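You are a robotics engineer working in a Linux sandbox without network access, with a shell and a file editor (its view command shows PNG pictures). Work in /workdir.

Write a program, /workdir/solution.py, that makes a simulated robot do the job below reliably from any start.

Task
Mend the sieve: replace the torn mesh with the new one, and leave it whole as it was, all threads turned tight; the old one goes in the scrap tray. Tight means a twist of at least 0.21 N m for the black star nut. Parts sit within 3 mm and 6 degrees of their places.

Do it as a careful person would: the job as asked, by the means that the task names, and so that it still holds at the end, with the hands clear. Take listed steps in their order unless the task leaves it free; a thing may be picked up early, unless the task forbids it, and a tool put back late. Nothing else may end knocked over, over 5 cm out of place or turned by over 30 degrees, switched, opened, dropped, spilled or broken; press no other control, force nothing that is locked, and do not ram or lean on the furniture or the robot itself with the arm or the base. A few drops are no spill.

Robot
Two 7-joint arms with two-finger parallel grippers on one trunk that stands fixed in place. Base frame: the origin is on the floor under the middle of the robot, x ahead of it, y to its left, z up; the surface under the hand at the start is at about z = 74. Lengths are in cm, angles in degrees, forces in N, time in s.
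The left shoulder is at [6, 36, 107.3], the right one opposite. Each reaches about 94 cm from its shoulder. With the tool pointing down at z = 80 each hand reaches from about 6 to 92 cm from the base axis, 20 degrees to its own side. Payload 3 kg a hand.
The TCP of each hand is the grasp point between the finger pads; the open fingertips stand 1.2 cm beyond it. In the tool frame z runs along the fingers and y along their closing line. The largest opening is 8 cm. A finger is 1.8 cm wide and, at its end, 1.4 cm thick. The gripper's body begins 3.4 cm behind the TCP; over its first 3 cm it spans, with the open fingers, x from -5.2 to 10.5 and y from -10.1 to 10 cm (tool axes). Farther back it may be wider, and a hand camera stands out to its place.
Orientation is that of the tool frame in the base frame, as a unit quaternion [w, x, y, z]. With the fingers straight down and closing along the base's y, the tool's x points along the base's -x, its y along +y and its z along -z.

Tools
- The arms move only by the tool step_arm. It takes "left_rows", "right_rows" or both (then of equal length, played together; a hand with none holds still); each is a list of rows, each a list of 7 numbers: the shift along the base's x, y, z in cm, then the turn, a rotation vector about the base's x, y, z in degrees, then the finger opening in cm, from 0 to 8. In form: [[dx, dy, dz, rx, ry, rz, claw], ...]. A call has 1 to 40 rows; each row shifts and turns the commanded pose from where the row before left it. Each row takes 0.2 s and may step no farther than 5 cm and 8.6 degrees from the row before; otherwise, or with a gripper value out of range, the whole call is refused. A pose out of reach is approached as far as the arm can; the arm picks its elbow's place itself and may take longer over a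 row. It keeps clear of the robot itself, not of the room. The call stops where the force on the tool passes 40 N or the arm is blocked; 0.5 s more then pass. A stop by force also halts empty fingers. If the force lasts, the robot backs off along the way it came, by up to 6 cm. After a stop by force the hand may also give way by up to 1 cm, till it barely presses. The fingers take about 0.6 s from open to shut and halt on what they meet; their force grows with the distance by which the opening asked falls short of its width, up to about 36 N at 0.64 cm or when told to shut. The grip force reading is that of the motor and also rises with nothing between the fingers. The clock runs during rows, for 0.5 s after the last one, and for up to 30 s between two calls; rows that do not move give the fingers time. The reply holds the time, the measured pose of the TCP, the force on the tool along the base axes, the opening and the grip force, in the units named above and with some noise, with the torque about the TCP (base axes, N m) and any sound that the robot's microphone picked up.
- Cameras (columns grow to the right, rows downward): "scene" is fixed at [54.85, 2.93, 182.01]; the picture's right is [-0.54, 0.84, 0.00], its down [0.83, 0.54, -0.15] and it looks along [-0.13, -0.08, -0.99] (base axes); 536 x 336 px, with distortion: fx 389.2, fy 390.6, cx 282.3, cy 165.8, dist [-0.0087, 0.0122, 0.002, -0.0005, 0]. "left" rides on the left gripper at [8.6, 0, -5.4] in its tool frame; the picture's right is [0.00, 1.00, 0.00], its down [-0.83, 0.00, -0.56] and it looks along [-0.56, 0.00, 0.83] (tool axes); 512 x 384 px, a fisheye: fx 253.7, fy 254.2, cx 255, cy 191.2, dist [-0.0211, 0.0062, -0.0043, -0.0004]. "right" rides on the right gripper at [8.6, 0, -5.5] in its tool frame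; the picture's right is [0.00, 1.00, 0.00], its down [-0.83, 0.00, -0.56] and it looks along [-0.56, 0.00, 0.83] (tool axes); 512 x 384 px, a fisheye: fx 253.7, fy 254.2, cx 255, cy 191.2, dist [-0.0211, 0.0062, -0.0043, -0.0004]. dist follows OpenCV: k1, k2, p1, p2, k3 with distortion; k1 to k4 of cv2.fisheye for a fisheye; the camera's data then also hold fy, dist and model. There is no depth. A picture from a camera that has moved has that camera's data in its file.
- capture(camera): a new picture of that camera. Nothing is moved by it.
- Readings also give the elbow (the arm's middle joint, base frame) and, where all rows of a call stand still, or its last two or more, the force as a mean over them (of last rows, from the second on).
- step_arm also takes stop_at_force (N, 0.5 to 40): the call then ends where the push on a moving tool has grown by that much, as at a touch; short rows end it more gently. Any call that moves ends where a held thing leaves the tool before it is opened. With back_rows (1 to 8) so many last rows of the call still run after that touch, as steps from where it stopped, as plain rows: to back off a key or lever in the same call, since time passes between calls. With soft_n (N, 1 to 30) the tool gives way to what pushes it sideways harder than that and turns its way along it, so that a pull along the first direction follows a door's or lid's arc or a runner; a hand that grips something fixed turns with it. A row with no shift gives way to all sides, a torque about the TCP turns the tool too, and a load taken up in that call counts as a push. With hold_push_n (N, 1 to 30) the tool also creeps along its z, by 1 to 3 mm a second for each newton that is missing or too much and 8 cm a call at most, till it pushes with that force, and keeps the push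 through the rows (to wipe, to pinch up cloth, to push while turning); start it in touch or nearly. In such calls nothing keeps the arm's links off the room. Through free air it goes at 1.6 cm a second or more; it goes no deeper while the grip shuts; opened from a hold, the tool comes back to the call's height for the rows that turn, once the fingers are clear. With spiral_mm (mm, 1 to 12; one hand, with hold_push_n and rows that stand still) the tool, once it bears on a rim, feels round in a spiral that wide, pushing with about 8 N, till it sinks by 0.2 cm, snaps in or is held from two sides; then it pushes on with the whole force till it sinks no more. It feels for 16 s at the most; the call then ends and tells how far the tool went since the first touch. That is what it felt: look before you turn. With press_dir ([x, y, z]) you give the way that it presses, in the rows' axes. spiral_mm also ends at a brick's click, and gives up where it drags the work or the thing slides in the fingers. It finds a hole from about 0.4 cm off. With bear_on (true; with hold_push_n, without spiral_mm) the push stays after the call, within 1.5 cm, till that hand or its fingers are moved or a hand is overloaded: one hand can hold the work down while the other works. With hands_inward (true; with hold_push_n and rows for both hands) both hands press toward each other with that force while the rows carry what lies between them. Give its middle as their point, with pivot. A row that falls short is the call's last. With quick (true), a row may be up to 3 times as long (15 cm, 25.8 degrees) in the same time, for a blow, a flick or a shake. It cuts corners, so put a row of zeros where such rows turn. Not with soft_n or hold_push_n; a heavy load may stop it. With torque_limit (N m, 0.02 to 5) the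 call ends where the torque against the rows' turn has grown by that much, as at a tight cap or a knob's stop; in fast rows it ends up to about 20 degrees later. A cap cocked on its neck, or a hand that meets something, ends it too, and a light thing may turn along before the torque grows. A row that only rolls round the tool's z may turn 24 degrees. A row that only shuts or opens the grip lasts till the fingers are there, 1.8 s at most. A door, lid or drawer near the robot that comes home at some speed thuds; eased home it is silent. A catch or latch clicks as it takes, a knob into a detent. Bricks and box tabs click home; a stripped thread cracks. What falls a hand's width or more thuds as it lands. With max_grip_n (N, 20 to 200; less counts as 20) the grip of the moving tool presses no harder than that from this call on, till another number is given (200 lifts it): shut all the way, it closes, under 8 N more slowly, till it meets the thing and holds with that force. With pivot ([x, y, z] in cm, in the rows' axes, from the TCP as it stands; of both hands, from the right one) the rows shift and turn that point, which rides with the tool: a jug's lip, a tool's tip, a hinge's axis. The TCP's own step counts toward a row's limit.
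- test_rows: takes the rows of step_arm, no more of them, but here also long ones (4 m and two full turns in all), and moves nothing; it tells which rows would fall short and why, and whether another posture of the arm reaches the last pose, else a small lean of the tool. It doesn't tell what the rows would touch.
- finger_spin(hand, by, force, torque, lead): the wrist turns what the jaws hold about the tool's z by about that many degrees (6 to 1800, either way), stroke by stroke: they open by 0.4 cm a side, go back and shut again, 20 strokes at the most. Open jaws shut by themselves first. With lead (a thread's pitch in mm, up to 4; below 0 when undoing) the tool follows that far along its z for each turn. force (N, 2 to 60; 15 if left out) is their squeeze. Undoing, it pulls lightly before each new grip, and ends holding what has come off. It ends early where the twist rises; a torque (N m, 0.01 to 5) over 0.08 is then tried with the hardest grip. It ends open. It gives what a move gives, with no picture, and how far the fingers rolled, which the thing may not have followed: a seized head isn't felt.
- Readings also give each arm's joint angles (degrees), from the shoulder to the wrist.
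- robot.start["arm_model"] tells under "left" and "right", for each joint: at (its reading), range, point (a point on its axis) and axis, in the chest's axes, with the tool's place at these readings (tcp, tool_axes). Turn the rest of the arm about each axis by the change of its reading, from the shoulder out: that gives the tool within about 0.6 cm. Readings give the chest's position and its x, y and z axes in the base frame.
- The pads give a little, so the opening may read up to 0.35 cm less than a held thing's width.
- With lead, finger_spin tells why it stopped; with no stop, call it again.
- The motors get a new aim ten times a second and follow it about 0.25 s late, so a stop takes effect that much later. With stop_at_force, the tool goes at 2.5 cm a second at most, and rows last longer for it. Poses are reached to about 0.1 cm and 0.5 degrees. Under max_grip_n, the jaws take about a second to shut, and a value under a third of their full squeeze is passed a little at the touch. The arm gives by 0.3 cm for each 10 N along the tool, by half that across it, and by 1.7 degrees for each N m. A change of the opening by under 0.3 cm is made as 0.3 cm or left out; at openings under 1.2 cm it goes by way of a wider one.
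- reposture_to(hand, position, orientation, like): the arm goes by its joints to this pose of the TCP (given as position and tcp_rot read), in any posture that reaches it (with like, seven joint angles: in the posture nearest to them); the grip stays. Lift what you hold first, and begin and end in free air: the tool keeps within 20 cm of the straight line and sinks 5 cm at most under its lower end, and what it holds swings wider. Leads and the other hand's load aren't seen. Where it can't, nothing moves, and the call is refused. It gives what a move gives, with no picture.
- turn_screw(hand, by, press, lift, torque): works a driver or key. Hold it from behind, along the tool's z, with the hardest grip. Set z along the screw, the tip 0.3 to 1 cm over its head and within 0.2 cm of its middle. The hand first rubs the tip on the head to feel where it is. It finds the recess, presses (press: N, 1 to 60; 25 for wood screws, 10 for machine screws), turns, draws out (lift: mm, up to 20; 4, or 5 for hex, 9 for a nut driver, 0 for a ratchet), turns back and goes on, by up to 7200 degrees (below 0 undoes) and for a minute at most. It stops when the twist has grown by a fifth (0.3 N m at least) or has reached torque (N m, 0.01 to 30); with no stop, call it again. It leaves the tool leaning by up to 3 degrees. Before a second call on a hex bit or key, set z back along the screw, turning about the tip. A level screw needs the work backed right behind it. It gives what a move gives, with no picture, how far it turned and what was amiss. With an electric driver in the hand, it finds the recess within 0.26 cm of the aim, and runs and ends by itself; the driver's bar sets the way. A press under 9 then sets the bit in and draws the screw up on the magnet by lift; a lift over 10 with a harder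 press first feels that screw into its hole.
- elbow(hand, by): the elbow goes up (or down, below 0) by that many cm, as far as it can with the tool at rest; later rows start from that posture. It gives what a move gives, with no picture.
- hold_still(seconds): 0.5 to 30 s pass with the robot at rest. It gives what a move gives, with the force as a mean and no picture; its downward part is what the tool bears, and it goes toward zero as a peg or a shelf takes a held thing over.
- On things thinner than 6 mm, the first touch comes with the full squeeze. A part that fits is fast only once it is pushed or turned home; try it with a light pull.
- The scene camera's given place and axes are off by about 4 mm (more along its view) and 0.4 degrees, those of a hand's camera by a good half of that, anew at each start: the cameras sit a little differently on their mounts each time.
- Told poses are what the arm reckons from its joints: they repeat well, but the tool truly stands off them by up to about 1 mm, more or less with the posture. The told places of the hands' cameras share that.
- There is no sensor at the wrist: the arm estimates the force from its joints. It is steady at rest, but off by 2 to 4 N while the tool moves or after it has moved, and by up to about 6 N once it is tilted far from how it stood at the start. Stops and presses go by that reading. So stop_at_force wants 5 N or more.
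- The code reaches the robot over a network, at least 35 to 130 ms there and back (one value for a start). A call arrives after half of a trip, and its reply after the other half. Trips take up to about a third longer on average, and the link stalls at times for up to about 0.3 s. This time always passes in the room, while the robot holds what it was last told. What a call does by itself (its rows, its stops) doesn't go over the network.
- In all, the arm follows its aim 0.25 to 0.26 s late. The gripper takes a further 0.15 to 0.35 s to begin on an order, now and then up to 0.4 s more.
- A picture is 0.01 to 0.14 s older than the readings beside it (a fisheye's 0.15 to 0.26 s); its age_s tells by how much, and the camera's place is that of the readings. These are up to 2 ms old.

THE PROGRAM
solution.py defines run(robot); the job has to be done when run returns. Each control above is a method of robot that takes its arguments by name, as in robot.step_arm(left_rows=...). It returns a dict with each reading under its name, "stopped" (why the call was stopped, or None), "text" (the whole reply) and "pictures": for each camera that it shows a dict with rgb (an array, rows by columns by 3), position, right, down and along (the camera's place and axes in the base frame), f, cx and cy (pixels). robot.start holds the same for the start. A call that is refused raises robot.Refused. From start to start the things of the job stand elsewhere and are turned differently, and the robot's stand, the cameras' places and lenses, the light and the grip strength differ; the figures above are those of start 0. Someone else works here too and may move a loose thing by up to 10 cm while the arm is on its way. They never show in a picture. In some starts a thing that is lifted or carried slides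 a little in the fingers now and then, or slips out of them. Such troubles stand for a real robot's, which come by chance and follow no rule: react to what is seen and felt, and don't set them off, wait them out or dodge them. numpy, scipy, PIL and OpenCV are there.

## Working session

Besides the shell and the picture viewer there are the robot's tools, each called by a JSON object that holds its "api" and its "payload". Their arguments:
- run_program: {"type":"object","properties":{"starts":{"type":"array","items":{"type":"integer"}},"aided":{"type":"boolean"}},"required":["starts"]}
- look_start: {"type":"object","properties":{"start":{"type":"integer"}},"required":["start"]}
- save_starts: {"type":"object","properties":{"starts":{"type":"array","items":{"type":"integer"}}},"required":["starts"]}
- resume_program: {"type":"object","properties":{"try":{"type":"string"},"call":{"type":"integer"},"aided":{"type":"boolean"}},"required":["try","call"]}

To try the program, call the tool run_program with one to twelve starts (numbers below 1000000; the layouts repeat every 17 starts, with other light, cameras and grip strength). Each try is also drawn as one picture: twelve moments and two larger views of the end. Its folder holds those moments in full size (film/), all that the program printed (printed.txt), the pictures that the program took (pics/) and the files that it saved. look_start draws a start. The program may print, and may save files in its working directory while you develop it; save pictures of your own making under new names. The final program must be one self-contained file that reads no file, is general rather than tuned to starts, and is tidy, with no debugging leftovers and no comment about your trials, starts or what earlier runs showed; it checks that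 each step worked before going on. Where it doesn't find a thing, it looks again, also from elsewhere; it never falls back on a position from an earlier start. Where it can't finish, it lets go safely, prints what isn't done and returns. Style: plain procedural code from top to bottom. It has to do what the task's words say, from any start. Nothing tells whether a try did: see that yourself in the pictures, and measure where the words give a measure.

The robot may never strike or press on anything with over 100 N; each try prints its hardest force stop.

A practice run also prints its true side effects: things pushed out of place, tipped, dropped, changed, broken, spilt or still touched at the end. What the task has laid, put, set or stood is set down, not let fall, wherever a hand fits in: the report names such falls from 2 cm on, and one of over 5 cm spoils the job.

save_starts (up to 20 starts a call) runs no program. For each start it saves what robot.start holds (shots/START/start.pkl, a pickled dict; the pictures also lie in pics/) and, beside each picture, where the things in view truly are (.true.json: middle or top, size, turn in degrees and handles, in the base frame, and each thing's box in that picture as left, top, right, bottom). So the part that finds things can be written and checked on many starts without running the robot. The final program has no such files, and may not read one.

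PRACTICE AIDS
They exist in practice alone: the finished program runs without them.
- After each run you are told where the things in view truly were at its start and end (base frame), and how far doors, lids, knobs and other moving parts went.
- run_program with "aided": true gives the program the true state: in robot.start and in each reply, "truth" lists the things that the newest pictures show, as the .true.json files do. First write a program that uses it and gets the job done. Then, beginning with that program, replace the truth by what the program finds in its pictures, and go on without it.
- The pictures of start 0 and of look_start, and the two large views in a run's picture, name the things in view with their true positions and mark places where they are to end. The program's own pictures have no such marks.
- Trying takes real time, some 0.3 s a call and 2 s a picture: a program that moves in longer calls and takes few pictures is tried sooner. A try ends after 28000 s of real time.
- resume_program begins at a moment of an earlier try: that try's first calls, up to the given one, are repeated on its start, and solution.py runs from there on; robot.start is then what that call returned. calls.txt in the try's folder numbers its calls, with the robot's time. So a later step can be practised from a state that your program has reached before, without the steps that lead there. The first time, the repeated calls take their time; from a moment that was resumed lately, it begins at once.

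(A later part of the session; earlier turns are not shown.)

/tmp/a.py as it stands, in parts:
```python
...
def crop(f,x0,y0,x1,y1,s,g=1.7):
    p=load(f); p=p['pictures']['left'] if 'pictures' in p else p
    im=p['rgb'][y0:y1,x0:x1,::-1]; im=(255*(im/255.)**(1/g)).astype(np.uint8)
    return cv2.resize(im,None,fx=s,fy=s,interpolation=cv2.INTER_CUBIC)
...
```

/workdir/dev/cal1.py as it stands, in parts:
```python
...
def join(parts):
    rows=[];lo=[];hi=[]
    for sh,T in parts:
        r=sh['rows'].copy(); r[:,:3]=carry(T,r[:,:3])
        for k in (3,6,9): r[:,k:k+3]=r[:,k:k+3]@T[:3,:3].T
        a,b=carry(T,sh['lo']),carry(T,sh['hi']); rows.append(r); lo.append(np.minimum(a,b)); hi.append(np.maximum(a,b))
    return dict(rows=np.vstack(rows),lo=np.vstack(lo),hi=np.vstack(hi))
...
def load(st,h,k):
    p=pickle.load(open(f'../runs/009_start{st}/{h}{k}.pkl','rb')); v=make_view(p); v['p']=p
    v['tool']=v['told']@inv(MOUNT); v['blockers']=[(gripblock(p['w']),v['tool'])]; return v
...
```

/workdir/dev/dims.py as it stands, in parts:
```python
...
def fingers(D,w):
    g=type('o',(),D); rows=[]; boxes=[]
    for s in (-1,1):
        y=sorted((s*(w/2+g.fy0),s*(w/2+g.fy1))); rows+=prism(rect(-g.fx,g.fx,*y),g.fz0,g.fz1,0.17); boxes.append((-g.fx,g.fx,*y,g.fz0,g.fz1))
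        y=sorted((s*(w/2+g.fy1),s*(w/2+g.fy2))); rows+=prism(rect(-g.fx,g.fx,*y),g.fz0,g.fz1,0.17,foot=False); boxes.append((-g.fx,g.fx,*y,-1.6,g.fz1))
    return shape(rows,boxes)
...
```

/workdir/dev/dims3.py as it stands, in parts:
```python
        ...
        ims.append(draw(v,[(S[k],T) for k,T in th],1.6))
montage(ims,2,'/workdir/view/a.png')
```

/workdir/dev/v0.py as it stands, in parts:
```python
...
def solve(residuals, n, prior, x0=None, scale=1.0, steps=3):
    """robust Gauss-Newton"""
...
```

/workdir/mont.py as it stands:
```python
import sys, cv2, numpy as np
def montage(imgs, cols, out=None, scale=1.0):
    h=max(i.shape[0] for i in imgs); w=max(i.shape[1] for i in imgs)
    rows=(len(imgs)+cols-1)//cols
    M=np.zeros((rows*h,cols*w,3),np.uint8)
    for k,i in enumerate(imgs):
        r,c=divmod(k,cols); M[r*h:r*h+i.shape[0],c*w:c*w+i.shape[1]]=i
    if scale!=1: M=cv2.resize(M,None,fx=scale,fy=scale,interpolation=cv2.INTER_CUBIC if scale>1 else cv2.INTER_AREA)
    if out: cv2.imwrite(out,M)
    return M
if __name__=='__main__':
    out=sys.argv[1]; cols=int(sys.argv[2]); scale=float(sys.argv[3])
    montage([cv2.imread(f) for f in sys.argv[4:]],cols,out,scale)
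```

```bash
mkdir -p /workdir/dev/src; cd /workdir/dev/src; cat > a_model.py <<'E'
"""Mend the sieve: take it apart, swap the torn mesh for the new one and put it together again.

Poses are 4 x 4 matrices, in cm. A thing's pose stands at its foot, with x along its long side. A hand's pose
stands at its TCP, with z up the wrist, y along the closing line and x away from the camera.
"""
import math
import time

import cv2
import numpy as np
from scipy.optimize import least_squares
from scipy.spatial.transform import Rotation

TABLE = 74.0
STUD = 10.1             # a stud's distance from the middle of the sieve
STUD_TOP = 9.2
PITCH = 0.125           # of the studs' thread
THREAD = 2160           # degrees from the thread's beginning to a seated nut
RIDE = 0.7              # a free nut rests this much over its seat
SAFE = 88.0             # at this height of the TCP the empty fingers clear everything
REACH = 78.5            # from the shoulder, with the fingers pointing down
SIDE = {'left': 1, 'right': -1}
X, Y, Z = np.eye(3)
inv = np.linalg.inv


class Mishap(Exception):
    """A step went wrong in a way that allows another attempt."""


class GiveUp(Exception):
    """The job cannot be finished."""


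# ---------------------------------------------------------------- poses

def pose(x=0.0, y=0.0, z=0.0, yaw=0.0):
    c, s = math.cos(math.radians(yaw)), math.sin(math.radians(yaw))
    return np.array([[c, -s, 0, x], [s, c, 0, y], [0, 0, 1, z], [0, 0, 0, 1.0]])


def nudged(T, step):
    """T, shifted by step[:3] and turned by the rotation vector step[3:] (degrees) in its own axes."""
    D = np.eye(4)
    D[:3, :3] = cv2.Rodrigues(np.radians(np.asarray(step[3:], float)))[0]
    D[:3, 3] = step[:3]
    return T @ D


def gap(A, B):
    """The step that nudges A onto B."""
    D = inv(A) @ B
    return np.r_[D[:3, 3], Rotation.from_matrix(D[:3, :3]).as_rotvec(degrees=True)]


def carry(T, points):
    return np.asarray(points, float) @ T[:3, :3].T + T[:3, 3]


def raised(T, height):
    return pose(z=height) @ T


def yaw_of(T):
    return math.degrees(math.atan2(T[1, 0] - T[0, 1], T[0, 0] + T[1, 1]))


def tilt_of(T):
    return math.degrees(math.acos(min(1.0, max(-1.0, T[2, 2]))))


def apart(A, B):
    return float(np.linalg.norm(A[:2, 3] - B[:2, 3]))


def wrap(angle):
    return (angle + 180) % 360 - 180


# ---------------------------------------------------------------- shapes
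# A shape holds points along its edges and boxes for its bulk. A row of its edges is: point, direction,
# the normals of the two faces that meet there, and the radius by which the edge is rounded.

def edge(a, b, n1, n2, step, radius=0.0):
    a, b = np.array(a, float), np.array(b, float)
    length = np.linalg.norm(b - a)
    count = max(1, int(length / step))
    return [[*(a + (b - a) * (i + 0.5) / count), *((b - a) / length), *n1, *n2, radius] for i in range(count)]


def prism(corners, z0, z1, step, parts='top foot sides', hole=False):
    corners = np.array(corners, float)
    sides = np.roll(corners, -1, 0) - corners
    normals = np.c_[sides[:, 1], -sides[:, 0], 0 * sides[:, 0]] / np.linalg.norm(sides, axis=1)[:, None]
    normals *= -1 if hole else 1
    rows = []
    for i, (p, q) in enumerate(zip(corners, corners + sides)):
        if 'top' in parts:
            rows += edge([*p, z1], [*q, z1], Z, normals[i], step)
        if 'foot' in parts:
            rows += edge([*p, z0], [*q, z0], -Z, normals[i], step)
        if 'sides' in parts:
            rows += edge([*p, z0], [*p, z1], normals[i - 1], normals[i], step, 1e-4 * (len(corners) > 4))
    return rows


def rect(x0, x1, y0, y1):
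    return [(x0, y0), (x1, y0), (x1, y1), (x0, y1)]


def ring(x, radius, count, lobe=0.0):
    angles = np.arange(count) * 2 * np.pi / count
    radii = radius - lobe * np.cos(6 * angles)
    return np.c_[x + radii * np.cos(angles), radii * np.sin(angles)]


def rounded_box(box, radius, step):
    lo, hi = np.array(box[::2]) + radius, np.array(box[1::2]) - radius
    rows = []
    for k in np.flatnonzero(hi - lo > 0.05):
        i, j = (k + 1) % 3, (k + 2) % 3
        for si, sj in ((-1, -1), (-1, 1), (1, -1), (1, 1)):
            a = lo.copy()
            a[i], a[j] = (hi if si > 0 else lo)[i], (hi if sj > 0 else lo)[j]
            rows += edge(a, a + (hi - lo) * np.eye(3)[k], si * np.eye(3)[i], sj * np.eye(3)[j], step, radius)
    return rows


def walls(x, y, xi, yi, z0, z1):
    return [(-x, -xi, -y, y, z0, z1), (xi, x, -y, y, z0, z1), (-x, x, -y, -yi, z0, z1), (-x, x, yi, y, z0, z1)]


def lattice(xs, ys, z):
    return np.array([(x, y, z) for x in xs for y in ys], float)


def shape(rows, boxes, **more):
    boxes = np.array(boxes, float).reshape(-1, 3, 2)
    return dict(rows=np.array(rows), lo=boxes[:, :, 0] + 0.04, hi=boxes[:, :, 1] - 0.04, **more)


# A colour is the middle and the spread of: brightness, red less green, green less blue, all against the table.
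WOOD = ((1.0, 0.2, 0.28), (0.6, 0.25, 0.15))
GREEN = ((0.7, -0.38, 0.32), (0.6, 0.22, 0.3))
BLACK = ((0.25, 0.0, 0.03), (0.35, 0.25, 0.3))
RED = ((0.7, 1.1, 0.08), (0.6, 0.55, 0.3))
METAL = ((0.7, 0.1, 0.08), (0.7, 0.3, 0.25))


def base_shape():
    rows = prism(rect(-12, 12, -8, 8), 0, 3.5, 0.41) + prism(rect(-8.2, 8.2, -6.1, 6.1), 0, 3.5, 0.47, 'top', True)
    boxes = walls(12, 8, 8.2, 6.1, 0, 3.5)
    for s in (-1, 1):
        rows += rounded_box((s * STUD - 0.39, s * STUD + 0.39, -0.39, 0.39, 6.1, STUD_TOP), 0.39, 0.27)
        rows += prism(ring(s * STUD, 0.35, 12), 0, STUD_TOP, 1, 'top')
        rows += edge((-7.7, s * 5.4, 2), (7.7, s * 5.4, 2), Z, -s * Y, 0.47)
        boxes.append((s * STUD - 0.4, s * STUD + 0.4, -0.4, 0.4, 0, STUD_TOP))
    return shape(rows, boxes, top=3.5, period=180, colour=WOOD, face=lattice(range(-11, 12, 2), (-7, 7), 3.5))


def clamp_shape():
    rows = prism(rect(-12, 12, -8, 8), 0, 2.4, 0.41) + prism(rect(-8.2, 8.2, -5.4, 5.4), 0, 2.4, 0.47, 'top', True)
    boxes = walls(12, 8, 8.2, 6.1, 0, 2.4) + walls(12, 8, 8.2, 5.4, 1.5, 2.4)[2:]
    for s in (-1, 1):
        rows += prism(ring(s * STUD, 0.5, 16), 0, 2.4, 1, 'top', True)
        for q in (-1, 1):
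            rib = (*sorted((s * 8.6, s * 11.7)), *sorted((q * 2.6, q * 3.1)), 2.4, 2.9)
            rows += prism(rect(*rib[:4]), 2.4, 2.9, 0.37, 'top')
            boxes.append(rib)
    return shape(rows, boxes, top=2.4, period=180, colour=WOOD, face=lattice(range(-11, 12, 2), (-6.7, 6.7), 2.4))


def pan_shape(x, y, height, wall, colour, face):
    rows = prism(rect(-x, x, -y, y), 0, height, 0.43)
    rows += prism(rect(wall - x, x - wall, wall - y, y - wall), 0, height, 0.43, 'top', True)
    return shape(rows, walls(x, y, x - wall, y - wall, 0, height), top=height, period=180, colour=colour, face=face)


def handle_shape():
    plate, bar = (-1.6, 3.4, -2.5, 2.5, 0, 1.4), (3.4, 4.8, -2.5, 2.5, 0, 2.8)
    rows = prism(rect(*plate[:4]), 0, 1.4, 0.21) + rounded_box(bar, 0.42, 0.21)
    rows += prism(ring(0, 0.5, 16), 0, 1.4, 1, 'top', True)
    face = lattice((-1.1, 0, 1.2, 2.5, 4.1), (-2, -1, 1, 2), 1.4)
    face[-4:, 2] = 2.8
    return shape(rows, [plate, bar], top=1.4, period=360, colour=GREEN, face=face)


def nut_shape():
    rows = prism(ring(0, 1.446, 36, 0.06), 0.63, 1.6, 0.3, 'foot sides')
    rows += prism(ring(0, 1.316, 36, 0.06), 0, 1.6, 0.3, 'top') + prism(ring(0, 0.42, 16), 0, 1.6, 1, 'top', True)
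    boxes = [(-x, x, -y, y, 0.63, 1.6) for x, y in ((0.95, 0.95), (1.25, 0.5), (0.5, 1.25))]
    return shape(rows, boxes, top=1.6, period=60, colour=BLACK, face=np.c_[ring(0, 1.0, 12), np.full(12, 1.6)])


def gripper_shape(width):
    """Finger tips, finger links and, as the last box, the gripper's body."""
    boxes = []
    for s in (-1, 1):
        boxes.append((-1.0, 1.0, *sorted((s * (width / 2 - 0.1), s * (width / 2 + 1.5))), -1.3, 1.2))
        boxes.append((-1.2, 1.2, *sorted((s * (width / 2 + 0.5), s * (width / 2 + 3.0))), 0.6, 4))
    return shape([], boxes + [(-10.5, 5.2, -10.1, 10.1, 3.4, 12)])


def joined(parts):
    """One shape of several (shape, pose) that stand square to each other; it is searched for by the last one's top."""
    rows, lo, hi = [], [], []
    for part, T in parts:
        r = part['rows']
        rows.append(np.c_[carry(T, r[:, :3]), (r[:, 3:12].reshape(-1, 3) @ T[:3, :3].T).reshape(-1, 9), r[:, 12]])
        a, b = carry(T, part['lo']), carry(T, part['hi'])
        lo.append(np.minimum(a, b))
        hi.append(np.maximum(a, b))
    return dict(part, rows=np.vstack(rows), lo=np.vstack(lo), hi=np.vstack(hi), top=part['top'] + T[2, 3],
                face=carry(T, part['face']))


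SHAPES = dict(base=base_shape(), clamp=clamp_shape(), handle=handle_shape(), nut=nut_shape(),
              mesh=pan_shape(8.05, 5.95, 3.0, 0.28, METAL, lattice(range(-6, 7, 3), (-4, 0, 4), 0.2)),
              tray=pan_shape(12, 9.5, 3.5, 0.3, RED, lattice(range(-10, 11, 4), (-7.5, 0, 7.5), 0.4)))
KIND = {'base frame': 'base', 'scrap tray': 'tray', 'torn mesh': 'mesh', 'new mesh': 'mesh', 'clamp frame': 'clamp',
        'first handle': 'handle', 'second handle': 'handle', 'first nut': 'nut', 'second nut': 'nut'}
SEATS = {'torn mesh': pose(z=2.0), 'new mesh': pose(z=2.0), 'clamp frame': pose(z=3.5),
         'first handle': pose(STUD, 0, 5.9), 'second handle': pose(-STUD, 0, 5.9, 180),
         'first nut': pose(STUD, 0, 7.3), 'second nut': pose(-STUD, 0, 7.3, 180)}
BASE, TRAY = 'base frame', 'scrap tray'
NUTS, HANDLES = ('first nut', 'second nut'), ('first handle', 'second handle')

# How each kind is gripped: the hand's poses on it, the opening to come with, and the widths that show it is held.
GRIPS = dict(
    nut=([pose(z=1.55, yaw=a) for a in range(0, 360, 30)], 3.6, (2.5, 3.1)),
    handle=([pose(0.3, 0, 1.9, a) for a in (0, 180)], 6.0, (4.6, 5.2)),
    clamp=([pose(0, y, 2.6, a) for y in (-6.7, 6.7) for a in (0, 180)], 4.0, (2.25, 2.8)),
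    mesh=([pose(0, y, 3.0, a) @ pose(1.0) for y in (-5.8, 5.8) for a in (0, 180)], 2.0, (0.08, 0.6)))


E
cat > b_vision.py <<'E'
# ---------------------------------------------------------------- pictures

def make_view(picture, cast=None):
    """A picture, its camera and its gradients; cast is the table's colour in this camera."""
    T = np.eye(4)
    T[:3, :3] = Rotation.from_matrix(np.c_[picture['right'], picture['down'], picture['along']]).as_matrix()
    T[:3, 3] = picture['position']
    rgb = np.asarray(picture['rgb'], np.float32)
    pixels = rgb[::4, ::4].reshape(-1, 3) + 1
    pixels = pixels[pixels.min(1) >= np.percentile(pixels.min(1), 45)]
    vivid = 1 - pixels.min(1) / pixels.max(1)
    grey = np.median(pixels[vivid <= np.percentile(vivid, 60)], 0)
    if cast is not None:
        grey = cast * grey.mean() / cast.mean()
    r, g, b = cv2.split(rgb)
    mix = cv2.GaussianBlur(cv2.merge([(r + g + b) / 3, 0.8 * (r - g), 0.8 * (g - b)]), (0, 0), 0.6)
    r, g, b = cv2.split(cv2.GaussianBlur(rgb, (0, 0), 1.0) / grey.astype(np.float32))
    light = (r + g + b) / 3
    return dict(T=T, f=np.array([picture['f'], picture['fy']]), c=np.array([picture['cx'], picture['cy']]),
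                k=np.array(picture['dist']), fisheye=picture['model'] == 'fisheye', grey=grey, mix=mix,
                tint=cv2.merge([light, (r - g) / (light + 0.05), (g - b) / (light + 0.05)]),
                gx=cv2.Sobel(mix, -1, 1, 0, scale=1 / 8), gy=cv2.Sobel(mix, -1, 0, 1, scale=1 / 8),
                light=cv2.GaussianBlur(mix[..., 0], (0, 0), 2.0), blockers=[], side=None)


def project(view, points):
    c = (points - view['T'][:3, 3]) @ view['T'][:3, :3]
    k = view['k']
    if view['fisheye']:
        r = np.hypot(c[..., 0], c[..., 1]) + 1e-9
        angle = np.minimum(np.arctan2(r, c[..., 2]), 1.5)
        s = angle * angle
        xy = c[..., :2] * (angle * (1 + s * (k[0] + s * (k[1] + s * (k[2] + s * k[3])))) / r)[..., None]
    else:
        x, y = c[..., 0] / c[..., 2], c[..., 1] / c[..., 2]
        s = x * x + y * y
        g = 1 + s * (k[0] + s * (k[1] + s * k[4]))
        xy = np.stack([x * g + 2 * k[2] * x * y + k[3] * (s + 2 * x * x),
                       y * g + 2 * k[3] * x * y + k[2] * (s + 2 * y * y)], -1)
    return xy * view['f'] + view['c']


def in_picture(view, uv, margin=4):
    """Inside the picture and, for a hand's camera, inside the lens's circle and clear of the gripper's body."""
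    h, w = view['light'].shape
    ok = (uv[..., 0] > margin) & (uv[..., 0] < w - 1 - margin) & (uv[..., 1] > margin) & (uv[..., 1] < h - 1 - margin)
    if view['fisheye']:
        du, dv = uv[..., 0] - view['c'][0], uv[..., 1] - view['c'][1]
        ok &= (np.hypot(du, dv) < 262 - margin) & (dv < 165 - 0.00088 * du * du)
    return ok


def hidden(view, points, others):
    """Which points lie behind the fingers or behind one of the others, given as (shape, pose)."""
    out = np.zeros(len(points), bool)
    for part, T in [*others, *view['blockers']]:
        eye = carry(inv(T), view['T'][:3, 3])
        ray = carry(inv(T), points) - eye
        ray = np.where(abs(ray) < 1e-9, 1e-9, ray)[:, None]
        a, b = (part['lo'] - eye) / ray, (part['hi'] - eye) / ray
        near, far = np.minimum(a, b).max(2), np.maximum(a, b).min(2)
        out |= ((near < far) & (near < 1) & (near > 0)).any(1)
    return out


def sample(image, uv):
    at = uv.astype(np.float32).reshape(len(uv), -1, 2)
    out = cv2.remap(image, at, None, cv2.INTER_LINEAR, borderMode=cv2.BORDER_REPLICATE)
    return out.reshape(uv.shape[:-1] + image.shape[2:])


def likeness(view, uv, colour):
    """From 0 to 1: how well the picture matches a colour at these pixels."""
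    return np.exp(-0.5 * (((sample(view['tint'], uv) - colour[0]) / colour[1]) ** 2).sum(-1))


def outline(view, part, T, others):
    """The edge points that the camera sees of a shape at T, and their directions, in the shape's axes."""
    rows = part['rows']
    points, along, n1, n2, radius = rows[:, :3], rows[:, 3:6], rows[:, 6:9], rows[:, 9:12], rows[:, 12:]
    ray = carry(inv(T), view['T'][:3, 3]) - points
    ray /= np.linalg.norm(ray, axis=1)[:, None]
    a, b = (ray * n1).sum(1), (ray * n2).sum(1)
    keep = np.where(radius[:, 0] > 0, a * b < 0, np.maximum(a, b) > 0.02) & (abs((ray * along).sum(1)) < 0.96)
    out = np.cross(along, ray)
    out *= (np.sign((out * (n1 + n2)).sum(1)) / (np.linalg.norm(out, axis=1) + 1e-9))[:, None]
    points = points + radius * out
    keep = np.flatnonzero(keep & in_picture(view, project(view, carry(T, points))))
    keep = keep[~hidden(view, carry(T, (points + 0.3 * radius * out)[keep]), [(part, T), *others])]
    return points[keep], along[keep]


def profiles(view, T, points, along, reach):
    """For each edge point: its pixel, the edge's normal, and the strengths and offsets of edges along that normal."""
    uv = project(view, carry(T, points))
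    ahead = project(view, carry(T, points + 0.02 * along)) - uv
    ahead /= np.linalg.norm(ahead, axis=1)[:, None] + 1e-9
    normal = np.c_[-ahead[:, 1], ahead[:, 0]]
    steps = np.arange(-reach - 1, reach + 1.01, 0.5)
    at = uv[:, None, None] + steps[:, None, None] * normal[:, None, None]
    at = at + np.array([-1.5, 0, 1.5])[:, None] * ahead[:, None, None]
    gx, gy = sample(view['gx'], at).mean(2), sample(view['gy'], at).mean(2)
    across = np.linalg.norm(gx * normal[:, None, :1] + gy * normal[:, None, 1:], axis=2)
    askew = np.linalg.norm(gx * ahead[:, None, :1] + gy * ahead[:, None, 1:], axis=2)
    grain = 1.0 + 0.012 * sample(view['light'], at[:, :, 1])
    before, middle, after = across[:, :-4], across[:, 2:-2], across[:, 4:]
    strength = np.clip((across - askew) / grain - 0.7, 0, None)[:, 2:-2]
    strength = strength / (strength + 1.0) * ((middle >= across[:, 1:-3]) & (middle > across[:, 3:-1]))
    peak = 0.5 * (before - after) / np.minimum(before - 2 * middle + after, -1e-6)
    return uv, normal, strength, steps[2:-2] + np.clip(peak, -0.5, 0.5)


def slopes(view, T, points, uv, normal):
    """How many pixels each edge point moves along its normal for a unit of each of the six nudges."""
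    moved = [project(view, carry(nudged(T, 0.01 * unit), points)) for unit in np.eye(6)]
    return ((np.array(moved) - uv) * normal).sum(2).T / 0.01


def guesses(view, part, T, spread, others):
    """The three poses near T that lay most of the outline on edges, by a random search that narrows down."""
    points, along = outline(view, part, T, others)
    if len(points) < 10:
        return []
    every = max(1, len(points) // 130)
    points, along = points[::every], along[::every]
    J = (slopes(view, T, points, *profiles(view, T, points, along, 0)[:2]) * spread).T
    reach = int(np.clip(2.5 * np.percentile(np.linalg.norm(J, axis=0), 90), 4, 45))
    strength = profiles(view, T, points, along, reach)[2].astype(np.float32)
    values, axes = np.linalg.eigh(J @ J.T / len(points))
    random = np.random.default_rng(0)
    tries = np.r_[np.zeros((1, 6)), 1.2 * random.normal(size=(3000, 6))]
    for blur in (2.5, 1.8, 1.3, 0.9):
        soft = strength.copy()
        for k in range(1, int(5 * blur)):
            fall = math.exp(-0.125 * (k / blur) ** 2)
            soft[:, k:] = np.maximum(soft[:, k:], fall * strength[:, :-k])
            soft[:, :-k] = np.maximum(soft[:, :-k], fall * strength[:, k:])
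        soft = np.pad(soft, ((0, 0), (1, 1)))
        column = np.clip(np.rint(2 * (tries @ J + reach) + 1), 0, soft.shape[1] - 1).astype(int)
        score = soft[np.arange(len(points)), column].mean(1) - 0.002 * (tries ** 2).sum(1)
        best = []
        for step in tries[np.argsort(-score)[:400]]:
            if len(best) < 12 and (not best or (((step - np.array(best)) @ J) ** 2).mean(1).min() > 0.64 * blur ** 2):
                best.append(step)
        jitter = random.normal(size=(len(best), 120, 6)) * np.minimum(0.6, 0.45 * blur / np.sqrt(abs(values) + 1e-9))
        jitter[:, 0] = 0
        tries = (np.array(best)[:, None] + jitter @ axes.T).reshape(-1, 6)
    return [nudged(T, step * spread) for step in best[:3]]


def fit(view, part, T, expected, spread, others):
    """Draws the outline at T onto the nearest edges. Returns the pose and the share of the outline that fits."""
    for reach in (3, 2, 2):
        points, along = outline(view, part, T, others)
        if len(points) < 20:
            return T, 0.0
        uv, normal, strength, offset = profiles(view, T, points, along, reach)
        nearest = np.arange(len(uv)), (strength * np.exp(-0.5 * (offset / (0.8 * reach)) ** 2)).argmax(1)
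        strength, offset = strength[nearest], offset[nearest]
        J, strayed, step = slopes(view, T, points, uv, normal), gap(expected, T), np.zeros(6)
        for _ in range(4):
            miss = J @ step - offset
            weight = strength / (1 + (2 * miss / reach) ** 2) ** 2 / 4
            step -= np.linalg.solve(J.T @ (J * weight[:, None]) + np.diag(spread ** -2.0),
                                    J.T @ (weight * miss) + (strayed + step) / spread ** 2)
        T = nudged(T, step)
    return T, float(np.mean(np.minimum(1, 1.5 * strength) * np.exp(-0.5 * ((J @ step - offset) / 0.8) ** 2)))


def locate(view, part, expected, spread, others=()):
    """The pose of a shape that stands within about spread of where it is expected, and a score from 0 to 1."""
    spread = np.array(spread, float)
    fits = [fit(view, part, T, expected, spread, others) for T in guesses(view, part, expected, spread, others)]
    T, score = max(fits, key=lambda found: found[1], default=(expected, 0.0))
    face = carry(T, part['face'])
    uv = project(view, face)
    uv = uv[in_picture(view, uv) & ~hidden(view, face, [(part, T), *others])]
    if len(uv) >= 3:
        score *= min(1.0, likeness(view, uv, part['colour']).mean() / 0.35)
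    return T, score


def candidates(view, part, level, middle, radius):
    """Rough poses for a shape that stands upright at this level: where the picture shows the outline of its top."""
    rows = part['rows']
    rows = rows[(abs(rows[:, 2] - part['top']) < 0.1) & (rows[:, 8] > 0.9)]
    size = np.hypot(*part['face'][:, :2].T).max() + 3
    cell, turn = (0.2, 15) if size < 8 else (0.35, 5)
    steps, half = np.arange(-radius - size, radius + size, cell), int(size / cell) + 2
    plane = np.stack([*np.meshgrid(middle[0] + steps, middle[1] + steps), np.full((len(steps),) * 2, level + part['top'])], -1)
    uv = project(view, plane)
    seen = in_picture(view, uv)
    pixels = cell * view['f'][0] / np.linalg.norm(plane[len(steps) // 2, len(steps) // 2] - view['T'][:3, 3])
    flat = sample(cv2.GaussianBlur(view['mix'], (0, 0), max(0.3, 0.35 * pixels)), uv)
    gx, gy = cv2.Sobel(flat, -1, 1, 0, scale=1 / 8), cv2.Sobel(flat, -1, 0, 1, scale=1 / 8)
    weight = seen / ((gx * gx + gy * gy).sum(2) + (1.5 + 0.02 * flat[..., 0]) ** 2)
    maps = [(gx * gx - gy * gy).sum(2) * weight, (2 * gx * gy).sum(2) * weight, seen * likeness(view, uv, part['colour'])]
    maps = [cv2.GaussianBlur(m.astype(np.float32), (0, 0), 0.8) for m in maps]
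    yaws, scores = range(0, part['period'], turn), []
    for yaw in yaws:
        R = pose(yaw=yaw)[:2, :2]
        normal = rows[:, 9:11] @ R.T
        layers = ((rows, normal[:, 0] ** 2 - normal[:, 1] ** 2), (rows, 2 * normal[:, 0] * normal[:, 1]), (part['face'], 0.4))
        scores.append(0)
        for image, (points, value) in zip(maps, layers):
            kernel = np.zeros((2 * half + 1,) * 2, np.float32)
            column, row = np.rint(points[:, :2] @ R.T / cell).astype(int).T + half
            np.add.at(kernel, (row, column), value / len(points))
            scores[-1] = scores[-1] + cv2.filter2D(image, -1, kernel, borderType=cv2.BORDER_CONSTANT)
    best, which = np.max(scores, 0), np.argmax(scores, 0)
    peaks = np.argwhere((best >= cv2.dilate(best, np.ones((9, 9)))) & (best > 0.25))
    return [(best[i, j], pose(*plane[i, j, :2], level, yaws[which[i, j]])) for i, j in peaks]


E
cat > ../t1.py <<'E'
import pickle, json, sys, time
exec(open('/workdir/dev/src/a_model.py').read()+open('/workdir/dev/src/b_vision.py').read())
np.set_printoptions(precision=2,suppress=True,linewidth=170)
SV=joined([(SHAPES['base'],pose())]+[(SHAPES['handle'],SEATS[h]) for h in HANDLES]+[(SHAPES['clamp'],SEATS['clamp frame'])])
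for st in map(int,sys.argv[1:]):
    s=pickle.load(open(f'/workdir/shots/{st}/start.pkl','rb'))
    tj={x['name']:x for x in json.load(open(f'/workdir/shots/{st}/pics/000_scene.true.json'))['things'] if 'centre' in x}
    line=f'{st}'
    for name,sh,level in (('sieve base frame',SV,74),('new mesh',SHAPES['mesh'],74.6),('scrap tray',SHAPES['tray'],74)):
        x=tj[name]; G=pose(*x['centre'][:2],x['foot_top_z'][0],x['yaw']); line+=' |'
        for cam in ('left','right','scene'):
            v=make_view(s['pictures'][cam]); t0=time.time()
            c=sorted(candidates(v,sh,level,(60,15),45),key=lambda c:-c[0])[:4]
            good=bad=0; rank='-'
            for i,(sc,T) in enumerate(c):
                T,q=locate(v,sh,T,[.5,.5,.4,.7,.7,2])
                if apart(T,G)<1.5 and abs(wrap(2*(yaw_of(T)-yaw_of(G))))<8:
                    if q>good: good=q; rank=i
                elif not(name=='new mesh' and np.hypot(*(T[:2,3]-tj['sieve base frame']['centre'][:2]))<8): bad=max(bad,q)
            line+=f' {cam[0]}{rank} {good:.2f}/{bad:.2f}'
    print(line, round(time.time()-t0,2))
E
cd ..; python t1.py $(seq 0 16)
```

```text
0 | l0 0.65/0.34 r0 0.66/0.42 s0 0.80/0.43 | l0 0.74/0.00 r- 0.00/0.34 s- 0.00/0.53 | l- 0.00/0.49 r0 0.56/0.28 s0 0.58/0.36 0.8
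1 | l0 0.75/0.36 r0 0.62/0.39 s0 0.76/0.40 | l0 0.68/0.34 r- 0.00/0.24 s1 0.72/0.57 | l0 0.57/0.31 r0 0.48/0.27 s0 0.56/0.40 0.88
2 | l0 0.70/0.37 r0 0.62/0.43 s0 0.78/0.42 | l0 0.66/0.00 r- 0.00/0.00 s1 0.77/0.47 | l0 0.54/0.53 r0 0.57/0.29 s0 0.47/0.24 0.82
3 | l0 0.73/0.47 r0 0.67/0.16 s0 0.83/0.48 | l0 0.73/0.00 r- 0.00/0.39 s1 0.67/0.30 | l0 0.67/0.61 r0 0.56/0.22 s0 0.51/0.32 0.8
4 | l0 0.67/0.36 r0 0.73/0.43 s0 0.71/0.34 | l0 0.76/0.00 r- 0.00/0.23 s1 0.70/0.43 | l- 0.00/0.28 r0 0.54/0.41 s0 0.49/0.33 0.88
5 | l0 0.69/0.39 r0 0.64/0.32 s0 0.68/0.34 | l0 0.74/0.33 r- 0.00/0.37 s0 0.73/0.38 | l0 0.52/0.18 r0 0.56/0.24 s0 0.55/0.24 0.81
6 | l0 0.74/0.52 r0 0.66/0.42 s0 0.81/0.46 | l0 0.75/0.00 r- 0.00/0.34 s1 0.78/0.39 | l0 0.62/0.47 r0 0.57/0.30 s0 0.57/0.27 0.85
7 | l0 0.69/0.22 r0 0.61/0.31 s0 0.74/0.39 | l0 0.68/0.38 r- 0.00/0.50 s1 0.76/0.40 | l0 0.54/0.23 r0 0.51/0.25 s0 0.75/0.35 0.93
8 | l0 0.69/0.33 r0 0.68/0.47 s0 0.81/0.45 | l0 0.67/0.31 r- 0.00/0.31 s1 0.82/0.50 | l0 0.64/0.50 r0 0.53/0.25 s0 0.64/0.41 0.82
9 | l0 0.72/0.40 r0 0.63/0.14 s0 0.81/0.46 | l0 0.71/0.00 r- 0.00/0.26 s1 0.63/0.45 | l- 0.00/0.47 r0 0.60/0.26 s0 0.49/0.24 0.84
10 | l0 0.74/0.43 r0 0.70/0.45 s0 0.71/0.37 | l0 0.66/0.00 r- 0.00/0.00 s0 0.74/0.41 | l0 0.53/0.34 r0 0.52/0.24 s0 0.60/0.29 0.77
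11 | l0 0.65/0.32 r1 0.72/0.40 s0 0.78/0.40 | l0 0.73/0.30 r- 0.00/0.21 s1 0.76/0.59 | l0 0.66/0.37 r0 0.54/0.21 s0 0.48/0.31 1.02
12 | l0 0.69/0.37 r0 0.68/0.24 s0 0.77/0.43 | l0 0.74/0.39 r- 0.00/0.28 s1 0.78/0.42 | l0 0.57/0.27 r0 0.65/0.33 s0 0.43/0.27 0.78
13 | l0 0.67/0.35 r0 0.69/0.27 s0 0.78/0.42 | l0 0.68/0.39 r- 0.00/0.48 s1 0.78/0.44 | l0 0.65/0.32 r0 0.55/0.23 s0 0.61/0.36 0.82
14 | l0 0.75/0.34 r0 0.71/0.47 s- 0.00/0.79 | l0 0.79/0.30 r- 0.00/0.36 s- 0.00/0.43 | l0 0.59/0.49 r0 0.55/0.15 s- 0.00/0.54 0.84
15 | l0 0.65/0.32 r0 0.69/0.21 s0 0.83/0.43 | l0 0.69/0.20 r- 0.00/0.36 s1 0.81/0.40 | l0 0.60/0.29 r0 0.63/0.34 s0 0.56/0.42 0.8
16 | l0 0.79/0.39 r0 0.64/0.51 s0 0.69/0.37 | l1 0.79/0.32 r- 0.00/0.40 s1 0.69/0.41 | l0 0.59/0.22 r0 0.55/0.24 s0 0.58/0.33 0.83
```

```bash
cd /workdir/dev; cat > lib.py <<'E'
import pickle, json, sys, time, glob, os
sys.path.insert(0,'/workdir')
from mont import montage
exec(''.join(open(f).read() for f in sorted(glob.glob('/workdir/dev/src/[a-y]_*.py'))))
np.set_printoptions(precision=2,suppress=True,linewidth=170)
def draw(rgb,view,items,s=2,crop=None,gain=1.3):
    im=cv2.resize((255*(np.asarray(rgb)[:,:,::-1]/255)**(1/gain)).astype(np.uint8),None,fx=s,fy=s,interpolation=cv2.INTER_CUBIC)
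    for k,(sh,T) in enumerate(items):
        P,t=outline(view,sh,T,items[:k]+items[k+1:])
        if not len(P): continue
        uv,n,w,off=profiles(view,T,P,t,1)
        for p,ww in zip(uv,w.max(1)):
            cv2.circle(im,(int((p[0]+.5)*s*8-4),int((p[1]+.5)*s*8-4)),7,(255,255,0) if ww>0.15 else (255,0,255),-1,cv2.LINE_AA,3)
    if crop: im=im[int(crop[1]*s):int(crop[3]*s),int(crop[0]*s):int(crop[2]*s)]
    return im
E
cat > t2.py <<'E'
exec(open('/workdir/dev/lib.py').read())
ims=[]
for f,name,kind in (('../shots/5/start.pkl','scrap tray','tray'),('../shots/12/start.pkl','scrap tray','tray'),('../runs/007_start0/n1.pkl','new mesh','mesh'),('../runs/007_start0/m1.pkl','torn mesh','mesh')):
    p=pickle.load(open(f,'rb'))
    if 'pictures' in p: t=json.load(open(f.replace('start.pkl','pics/000_scene.true.json')))['things']; p=p['pictures']['right']
    else: t=p['truth']; t=t['things'] if isinstance(t,dict) else t
    x=[x for x in t if x['name']==name and 'centre' in x][0]; G=pose(*x['centre'][:2],x['foot_top_z'][0],x['yaw'])
    v=make_view(p); T,sc=locate(v,SHAPES[kind],G,[.4,.4,.4,.5,.5,1]); print(name,gap(G,T),sc)
    if kind=='tray':
        c=project(v,G[:3,3]); ims.append(draw(p['rgb'],v,[(SHAPES[kind],T)],3,(max(0,c[0]-128),max(0,c[1]-96),max(0,c[0]-128)+256,max(0,c[1]-96)+192)))
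    else: ims.append(draw(p['rgb'],v,[(SHAPES[kind],T)],1.5))
montage(ims,2,'/workdir/view/a.png')
E
python t2.py
```

```text
scrap tray [ 0.43  0.14 -0.52 -0.07  0.02 -0.18] 0.5505616407467474
scrap tray [ 0.08 -0.53 -0.03  0.08  0.02  0.2 ] 0.650772068199831
new mesh [-0.7   0.09 -0.4  -0.1   0.11  0.7 ] 0.6036657528348073
torn mesh [ 0.38 -0.15 -0.16 -0.09  0.05  0.39] 0.6948497752062978
```

View /workdir/view/a.png

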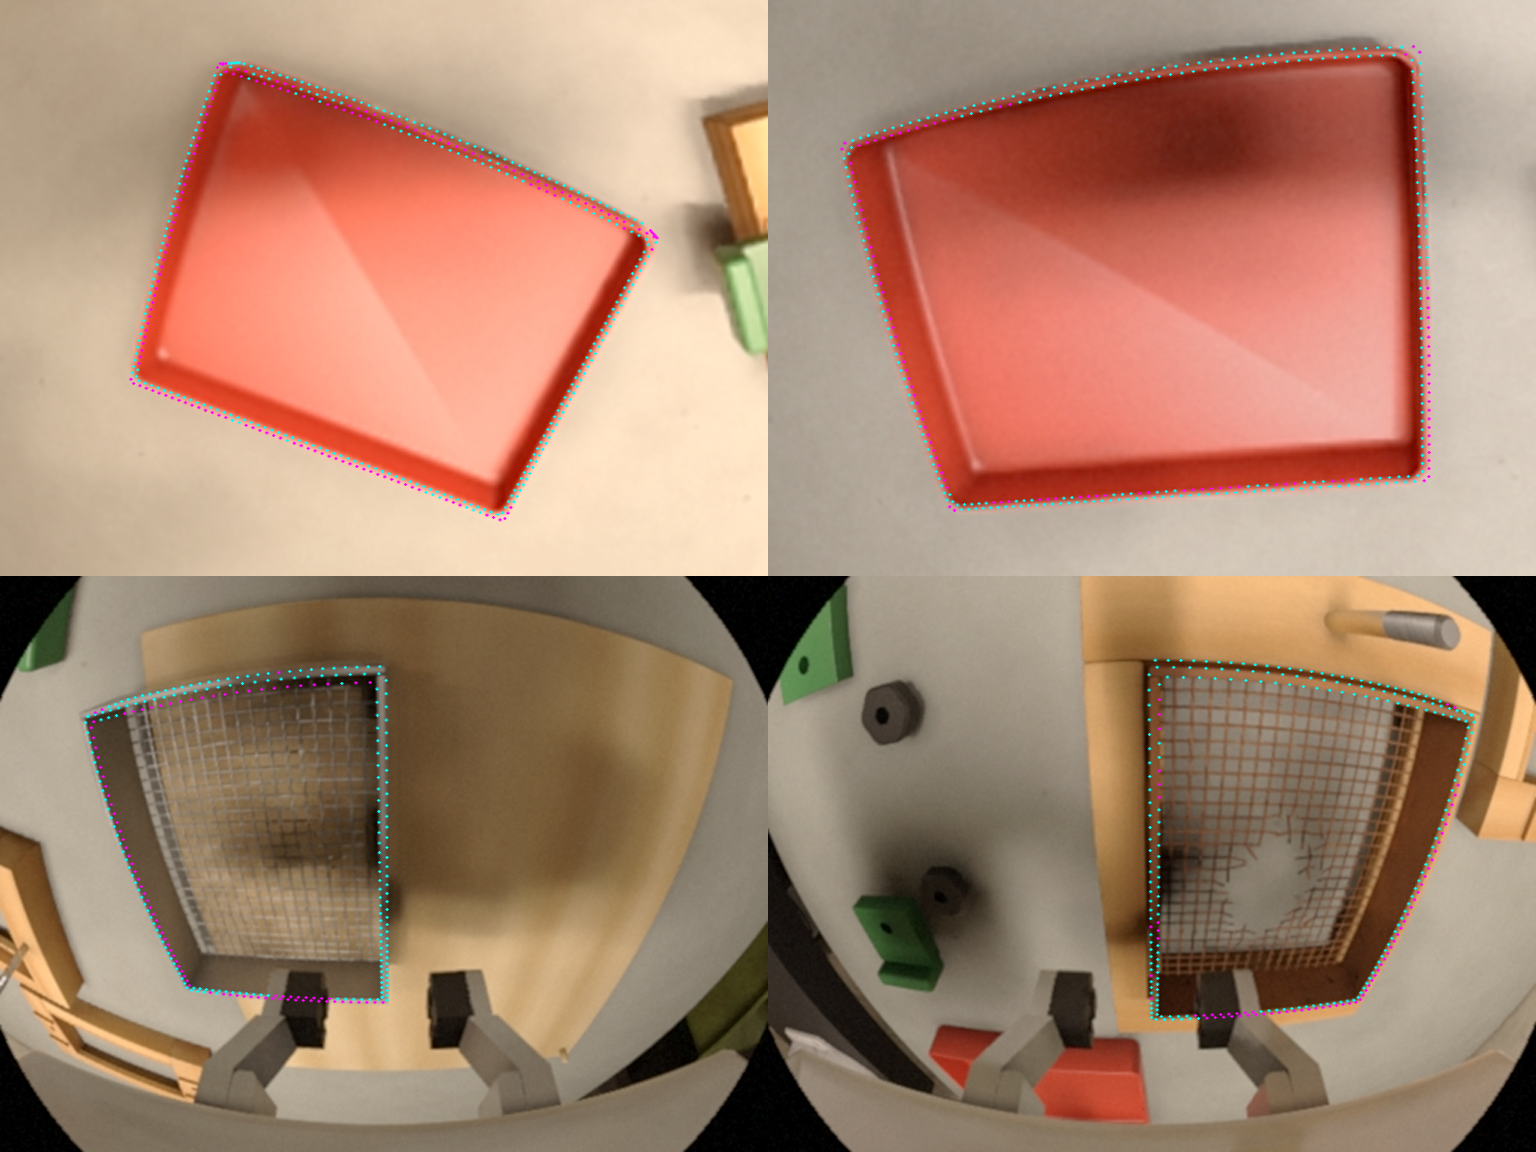

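```bash
cd /workdir/dev/src; python - <<'E'
s=open('a_model.py').read()
a=s.index("def pan_shape"); b=s.index("def handle_shape")
s=s[:a]+'''def mesh_shape():
    rows = prism(rect(-8.05, 8.05, -5.95, 5.95), 0, 3, 0.43)
    rows += prism(rect(-7.77, 7.77, -5.67, 5.67), 0, 3, 0.43, 'top', True)
    return shape(rows, walls(8.05, 5.95, 7.77, 5.67, 0, 3), top=3.0, period=180, colour=METAL,
                 face=lattice(range(-6, 7, 3), (-4, 0, 4), 0.2))


def tray_shape():
    rows = prism(rect(-11.9, 11.9, -9.4, 9.4), 0, 3.5, 0.43, 'top foot')
    return shape(rows, walls(11.9, 9.4, 11.6, 9.1, 0, 3.5), top=3.5, period=180, colour=RED,
                 face=lattice(range(-10, 11, 4), (-7.5, 0, 7.5), 0.4))


'''+s[b:]
a=s.index("SHAPES = dict"); b=s.index("KIND = {")
s=s[:a]+'''SHAPES = dict(base=base_shape(), clamp=clamp_shape(), mesh=mesh_shape(), tray=tray_shape(), handle=handle_shape(),
              nut=nut_shape())
'''+s[b:]
s+='''# How far over its resting place each kind first meets the sieve.
ENTRY = dict(nut=STUD_TOP - 7.3 - RIDE, handle=STUD_TOP - 5.9, clamp=STUD_TOP - 3.5, mesh=1.5)

'''
s=s.replace("(0.08, 0.6)))\n\n\n#","(0.08, 0.6)))\n#")+"\n"
open('a_model.py','w').write(s)
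E
cat > c_arms.py <<'E'
# ---------------------------------------------------------------- the arms

link = {}       # the robot and its last reply
arms = {}       # for each hand: the pose it is at, the pose and opening it was told, and its camera's mount
things = {}     # name -> pose, in the axes of what carries the thing
carrier = {}    # name -> the base frame, a hand, or None for the room
lost = set()    # things that have to be searched for


def take_reply(reply):
    link['reply'] = reply
    for side, arm in arms.items():
        w, x, y, z = reply[side + '_tcp_rot']
        arm['at'] = np.eye(4)
        arm['at'][:3, :3] = Rotation.from_quat([x, y, z, w]).as_matrix() @ np.diag([-1, 1, -1])
        arm['at'][:3, 3] = reply[side + '_position']


def reading(side, name):
    return link['reply'][f'{side}_{name}']


def shoulder(side):
    return pose(6, 36 * SIDE[side])


def bearing(side, T):
    x, y = T[:2, 3] - shoulder(side)[:2, 3]
    return math.degrees(math.atan2(y, x))


def wrist(side, T):
    """The wrist's angle from the middle of its range; it can go 150 degrees either way."""
    return wrap(yaw_of(T) - bearing(side, T) + 45 * SIDE[side])


def with_wrist(side, T, angle):
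    """The upright hand pose at the place of T with this wrist angle."""
    return pose(*T[:3, 3], bearing(side, T) - 45 * SIDE[side] + angle)


def spin_between(side, A, B):
    return bearing(side, B) + wrist(side, B) - bearing(side, A) - wrist(side, A)


def rows_to(side, T, step=4.5):
    """Rows along the straight line to T, which turn the way round that the wrist allows."""
    arm = arms[side]
    shift, spin = T[:3, 3] - arm['aim'][:3, 3], spin_between(side, arm['aim'], T)
    lean = Rotation.from_matrix((pose(yaw=-spin) @ T)[:3, :3] @ arm['aim'][:3, :3].T).as_rotvec(degrees=True)
    count = math.ceil(max(1, np.linalg.norm(shift) / step, (abs(spin) + np.linalg.norm(lean)) / 8.3))
    turns = [Rotation.from_rotvec(spin * share * Z, degrees=True) * Rotation.from_rotvec(lean * share, degrees=True)
             for share in np.linspace(0, 1, count + 1)]
    arm['aim'] = T
    return [[*shift / count, *(b * a.inv()).as_rotvec(degrees=True), arm['opening']] for a, b in zip(turns, turns[1:])]


def roll_rows(side, angle, rise=0.0):
    """Rows that roll the upright hand round its own axis."""
    arm, count = arms[side], max(1, math.ceil(abs(angle) / 23.5))
    arm['aim'] = arm['aim'] @ pose(z=rise, yaw=angle)
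    return [[0, 0, rise / count, 0, 0, angle / count, arm['opening']]] * count


def finger_rows(side, opening):
    arms[side]['opening'] = opening
    return [[0, 0, 0, 0, 0, 0, opening]]


def load_of(side):
    return next((name for name in things if carrier[name] == side), None)


def play(side, rows, **options):
    """Runs rows. Returns whether they were stopped, which is a mishap unless the options ask for a stop."""
    stopped = None
    while rows and not stopped:
        take_reply(link['robot'].step_arm(**{side + '_rows': np.array(rows[:40], float).tolist()}, **options))
        rows, stopped = rows[40:], link['reply']['stopped']
    arm, name = arms[side], load_of(side)
    short = np.linalg.norm(arm['at'][:3, 3] - arm['aim'][:3, 3]) > 0.8
    if stopped or short:
        arm['aim'] = arm['at']
    if name and reading(side, 'gripper_width') < GRIPS[KIND[name]][2][0]:
        T = where(name)
        things[name], carrier[name] = pose(*T[:2, 3], TABLE, yaw_of(T)), None
        lost.add(name)
        raise Mishap(f'the {name} slipped out of the fingers')
    if (stopped and not options) or (short and not stopped):
        raise Mishap(stopped or f'the {side} hand fell short')
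    return bool(stopped)


def move(side, T, step=4.5, **options):
    return play(side, rows_to(side, T, step), **options)


def trimmed(side, T):
    """T, with an allowance for how far the arm stands off what it was told."""
    return T @ inv(arms[side]['at']) @ arms[side]['aim']


def lower(side, T):
    """Goes down to T till something is felt. Returns the height that is left."""
    left = math.inf
    for _ in range(4):
        touched = move(side, T, 0.5, stop_at_force=7)
        before, left = left, arms[side]['at'][2, 3] - T[2, 3]
        if not touched or left < 0.3 or before - left < 0.2:
            break
    return left


def wiggle(side, depth, radius):
    """Goes down by depth in a narrow helix, twisting a little, so that a part finds its way in."""
    top, rows = arms[side]['aim'], []
    for share in np.linspace(0, 1, 33)[1:]:
        angle, r = 8 * math.pi * share, radius * min(1, 6 * share, 6 * (1 - share))
        shift = pose(r * math.cos(angle), r * math.sin(angle), -depth * share)
        rows += rows_to(side, shift @ top @ pose(yaw=4 * r * math.sin(0.75 * angle)))
    play(side, rows, stop_at_force=14)


def clear_height(side):
    """The height of the TCP at which the hand, with what it holds, clears the sieve."""
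    name = load_of(side)
    if not name:
        return SAFE
    lowest = carry(where(name), SHAPES[KIND[name]]['rows'][:, :3])[:, 2].min()
    return TABLE + STUD_TOP + 1.3 + arms[side]['at'][2, 3] - lowest


def rise(side):
    """Goes straight up till the hand, with what it holds, clears the sieve."""
    height = clear_height(side) - arms[side]['aim'][2, 3]
    if height > 0.1:
        move(side, raised(arms[side]['aim'], height), 1.5 if load_of(side) else 3)


def travel(side, T, opening=None):
    """Up, across and down to T, with the other arm out of the way."""
    other = 'right' if side == 'left' else 'left'
    if apart(arms[other]['aim'], resting(other)) > 1:
        rest(other)
    rise(side)
    if opening is not None:
        arms[side]['opening'] = opening
    step = 3 if load_of(side) else 4.5
    over = raised(T, max(0.0, clear_height(side) - T[2, 3]))
    play(side, rows_to(side, over, step) + rows_to(side, over) + rows_to(side, T, step))


def resting(side):
    return pose(40, 31 * SIDE[side], 104)


def rest(side):
    rise(side)
    move(side, resting(side))


def level_elbow(side):
    """Long rolls of the wrist make the elbow sink to one side; this brings it back up."""
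    if abs(reading(side, 'joint angles')[2]) > 25:
        rise(side)
        take_reply(link['robot'].elbow(hand=side, by=20))
        arms[side]['aim'] = arms[side]['at']


E
cat > d_world.py <<'E'
# ---------------------------------------------------------------- where things are

GOOD = 0.5      # the least score of a thing that is really there


def frame_of(name):
    parent = carrier[name]
    return arms[parent]['at'] if parent in SIDE else where(parent) if parent else np.eye(4)


def where(name):
    return frame_of(name) @ things[name]


def hand_over(name, parent):
    """From now on the thing goes with parent."""
    T = where(name)
    carrier[name] = parent
    things[name] = inv(frame_of(name)) @ T


def others(*names):
    return [(SHAPES[KIND[name]], where(name)) for name in things if name not in names and name not in lost]


def model_of(name):
    """A thing's shape, and the others that may hide it. The base frame is seen with the parts that sit fast on it."""
    if name != BASE:
        return SHAPES[KIND[name]], others(name)
    names = [part for part in (*HANDLES, 'clamp frame') if carrier[part] == BASE]
    parts = [(SHAPES[KIND[part]], things[part]) for part in names]
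    if 'clamp frame' in names:
        return joined([(SHAPES['base'], pose()), *parts]), others(BASE, *names)
    return SHAPES['base'], others(BASE)


def view_of(camera, picture):
    if camera == 'scene':
        return make_view(picture)
    arm = arms[camera]
    view = make_view(picture, arm['cast'])
    arm['at'] = view['T'] @ inv(arm['told mount'])
    view.update(side=camera, T=arm['at'] @ arm['mount'],
                blockers=[(gripper_shape(reading(camera, 'gripper_width')), arm['at'])])
    return view


def look(camera):
    time.sleep(0.4)     # a picture is older than its reading, so the arm has to stand still first
    return view_of(camera, link['robot'].capture(camera=camera)['pictures'][camera])


def spread_of(name, shift, height=0.05, tilt=0.05):
    """How far a thing may be off: shift sideways, with a turn to match its size, and in height and tilt."""
    turn = 20 if KIND[name] == 'nut' else shift * (15 if KIND[name] == 'handle' else 6)
    return [shift, shift, height, tilt, tilt, min(turn, 20)]


def see(view, name, *spread):
    """Corrects a thing's pose from a picture. Returns whether the thing is there."""
    T = where(name)
    if name in (BASE, TRAY):
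        T = pose(*T[:2, 3], TABLE, yaw_of(T))
    part, hiders = model_of(name)
    T, score = locate(view, part, T, spread_of(name, *spread), hiders)
    if score >= GOOD:
        things[name] = inv(frame_of(name)) @ T
    return score >= GOOD


def must_see(view, name, *spread):
    if not see(view, name, *spread):
        lost.add(name)
        raise Mishap(f'the {name} is not where it was')


def see_load(view, name):
    """Corrects the pose of a held thing, which may have slid in the fingers."""
    hand, (part, hiders) = arms[carrier[name]]['at'], model_of(name)
    spin = 20 if KIND[name] == 'nut' else 0.7
    T, score = locate(view, part, where(name), [0.12, 0.12, 0.08, 0.7, 0.7, spin], hiders)
    slid, better = locate(view, part, where(name), [0.5, 0.4, 0.5, 4, 7, max(spin, 3)], hiders)
    if better > score + 0.05:
        T, score = slid, better
    if score < GOOD - 0.1:
        raise Mishap(f'the {name} cannot be made out in the fingers')
    things[name] = inv(hand) @ T


def search(view, name, middle, radius):
    """The likeliest pose in a picture of a thing that may be anywhere within radius of middle, and its score."""
    part, hiders = model_of(name)
    flat = name in (BASE, TRAY)
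    levels = (0.0,) if flat else (0.4, 2.2, 3.8, 6.0)
    found = [c for level in levels for c in candidates(view, part, TABLE + level, middle, radius)]
    twins = [where(other) for other in things if other != name and KIND[other] == KIND[name] and other not in lost]
    found = [c for c in found if all(apart(c[1], twin) > 2 for twin in twins)]
    spread = spread_of(name, 0.5, *((0.3, 0.4) if flat else (0.7, 5)))
    hiders = [] if name == BASE else hiders
    fits = [locate(view, part, T, spread, hiders) for _, T in sorted(found, key=lambda c: -c[0])[:4 if flat else 8]]
    return max(fits, key=lambda found: found[1], default=(None, 0.0))


def viewpoint(side, T, angle, height):
    """A pose within reach from which the hand's camera looks at T, with this wrist angle."""
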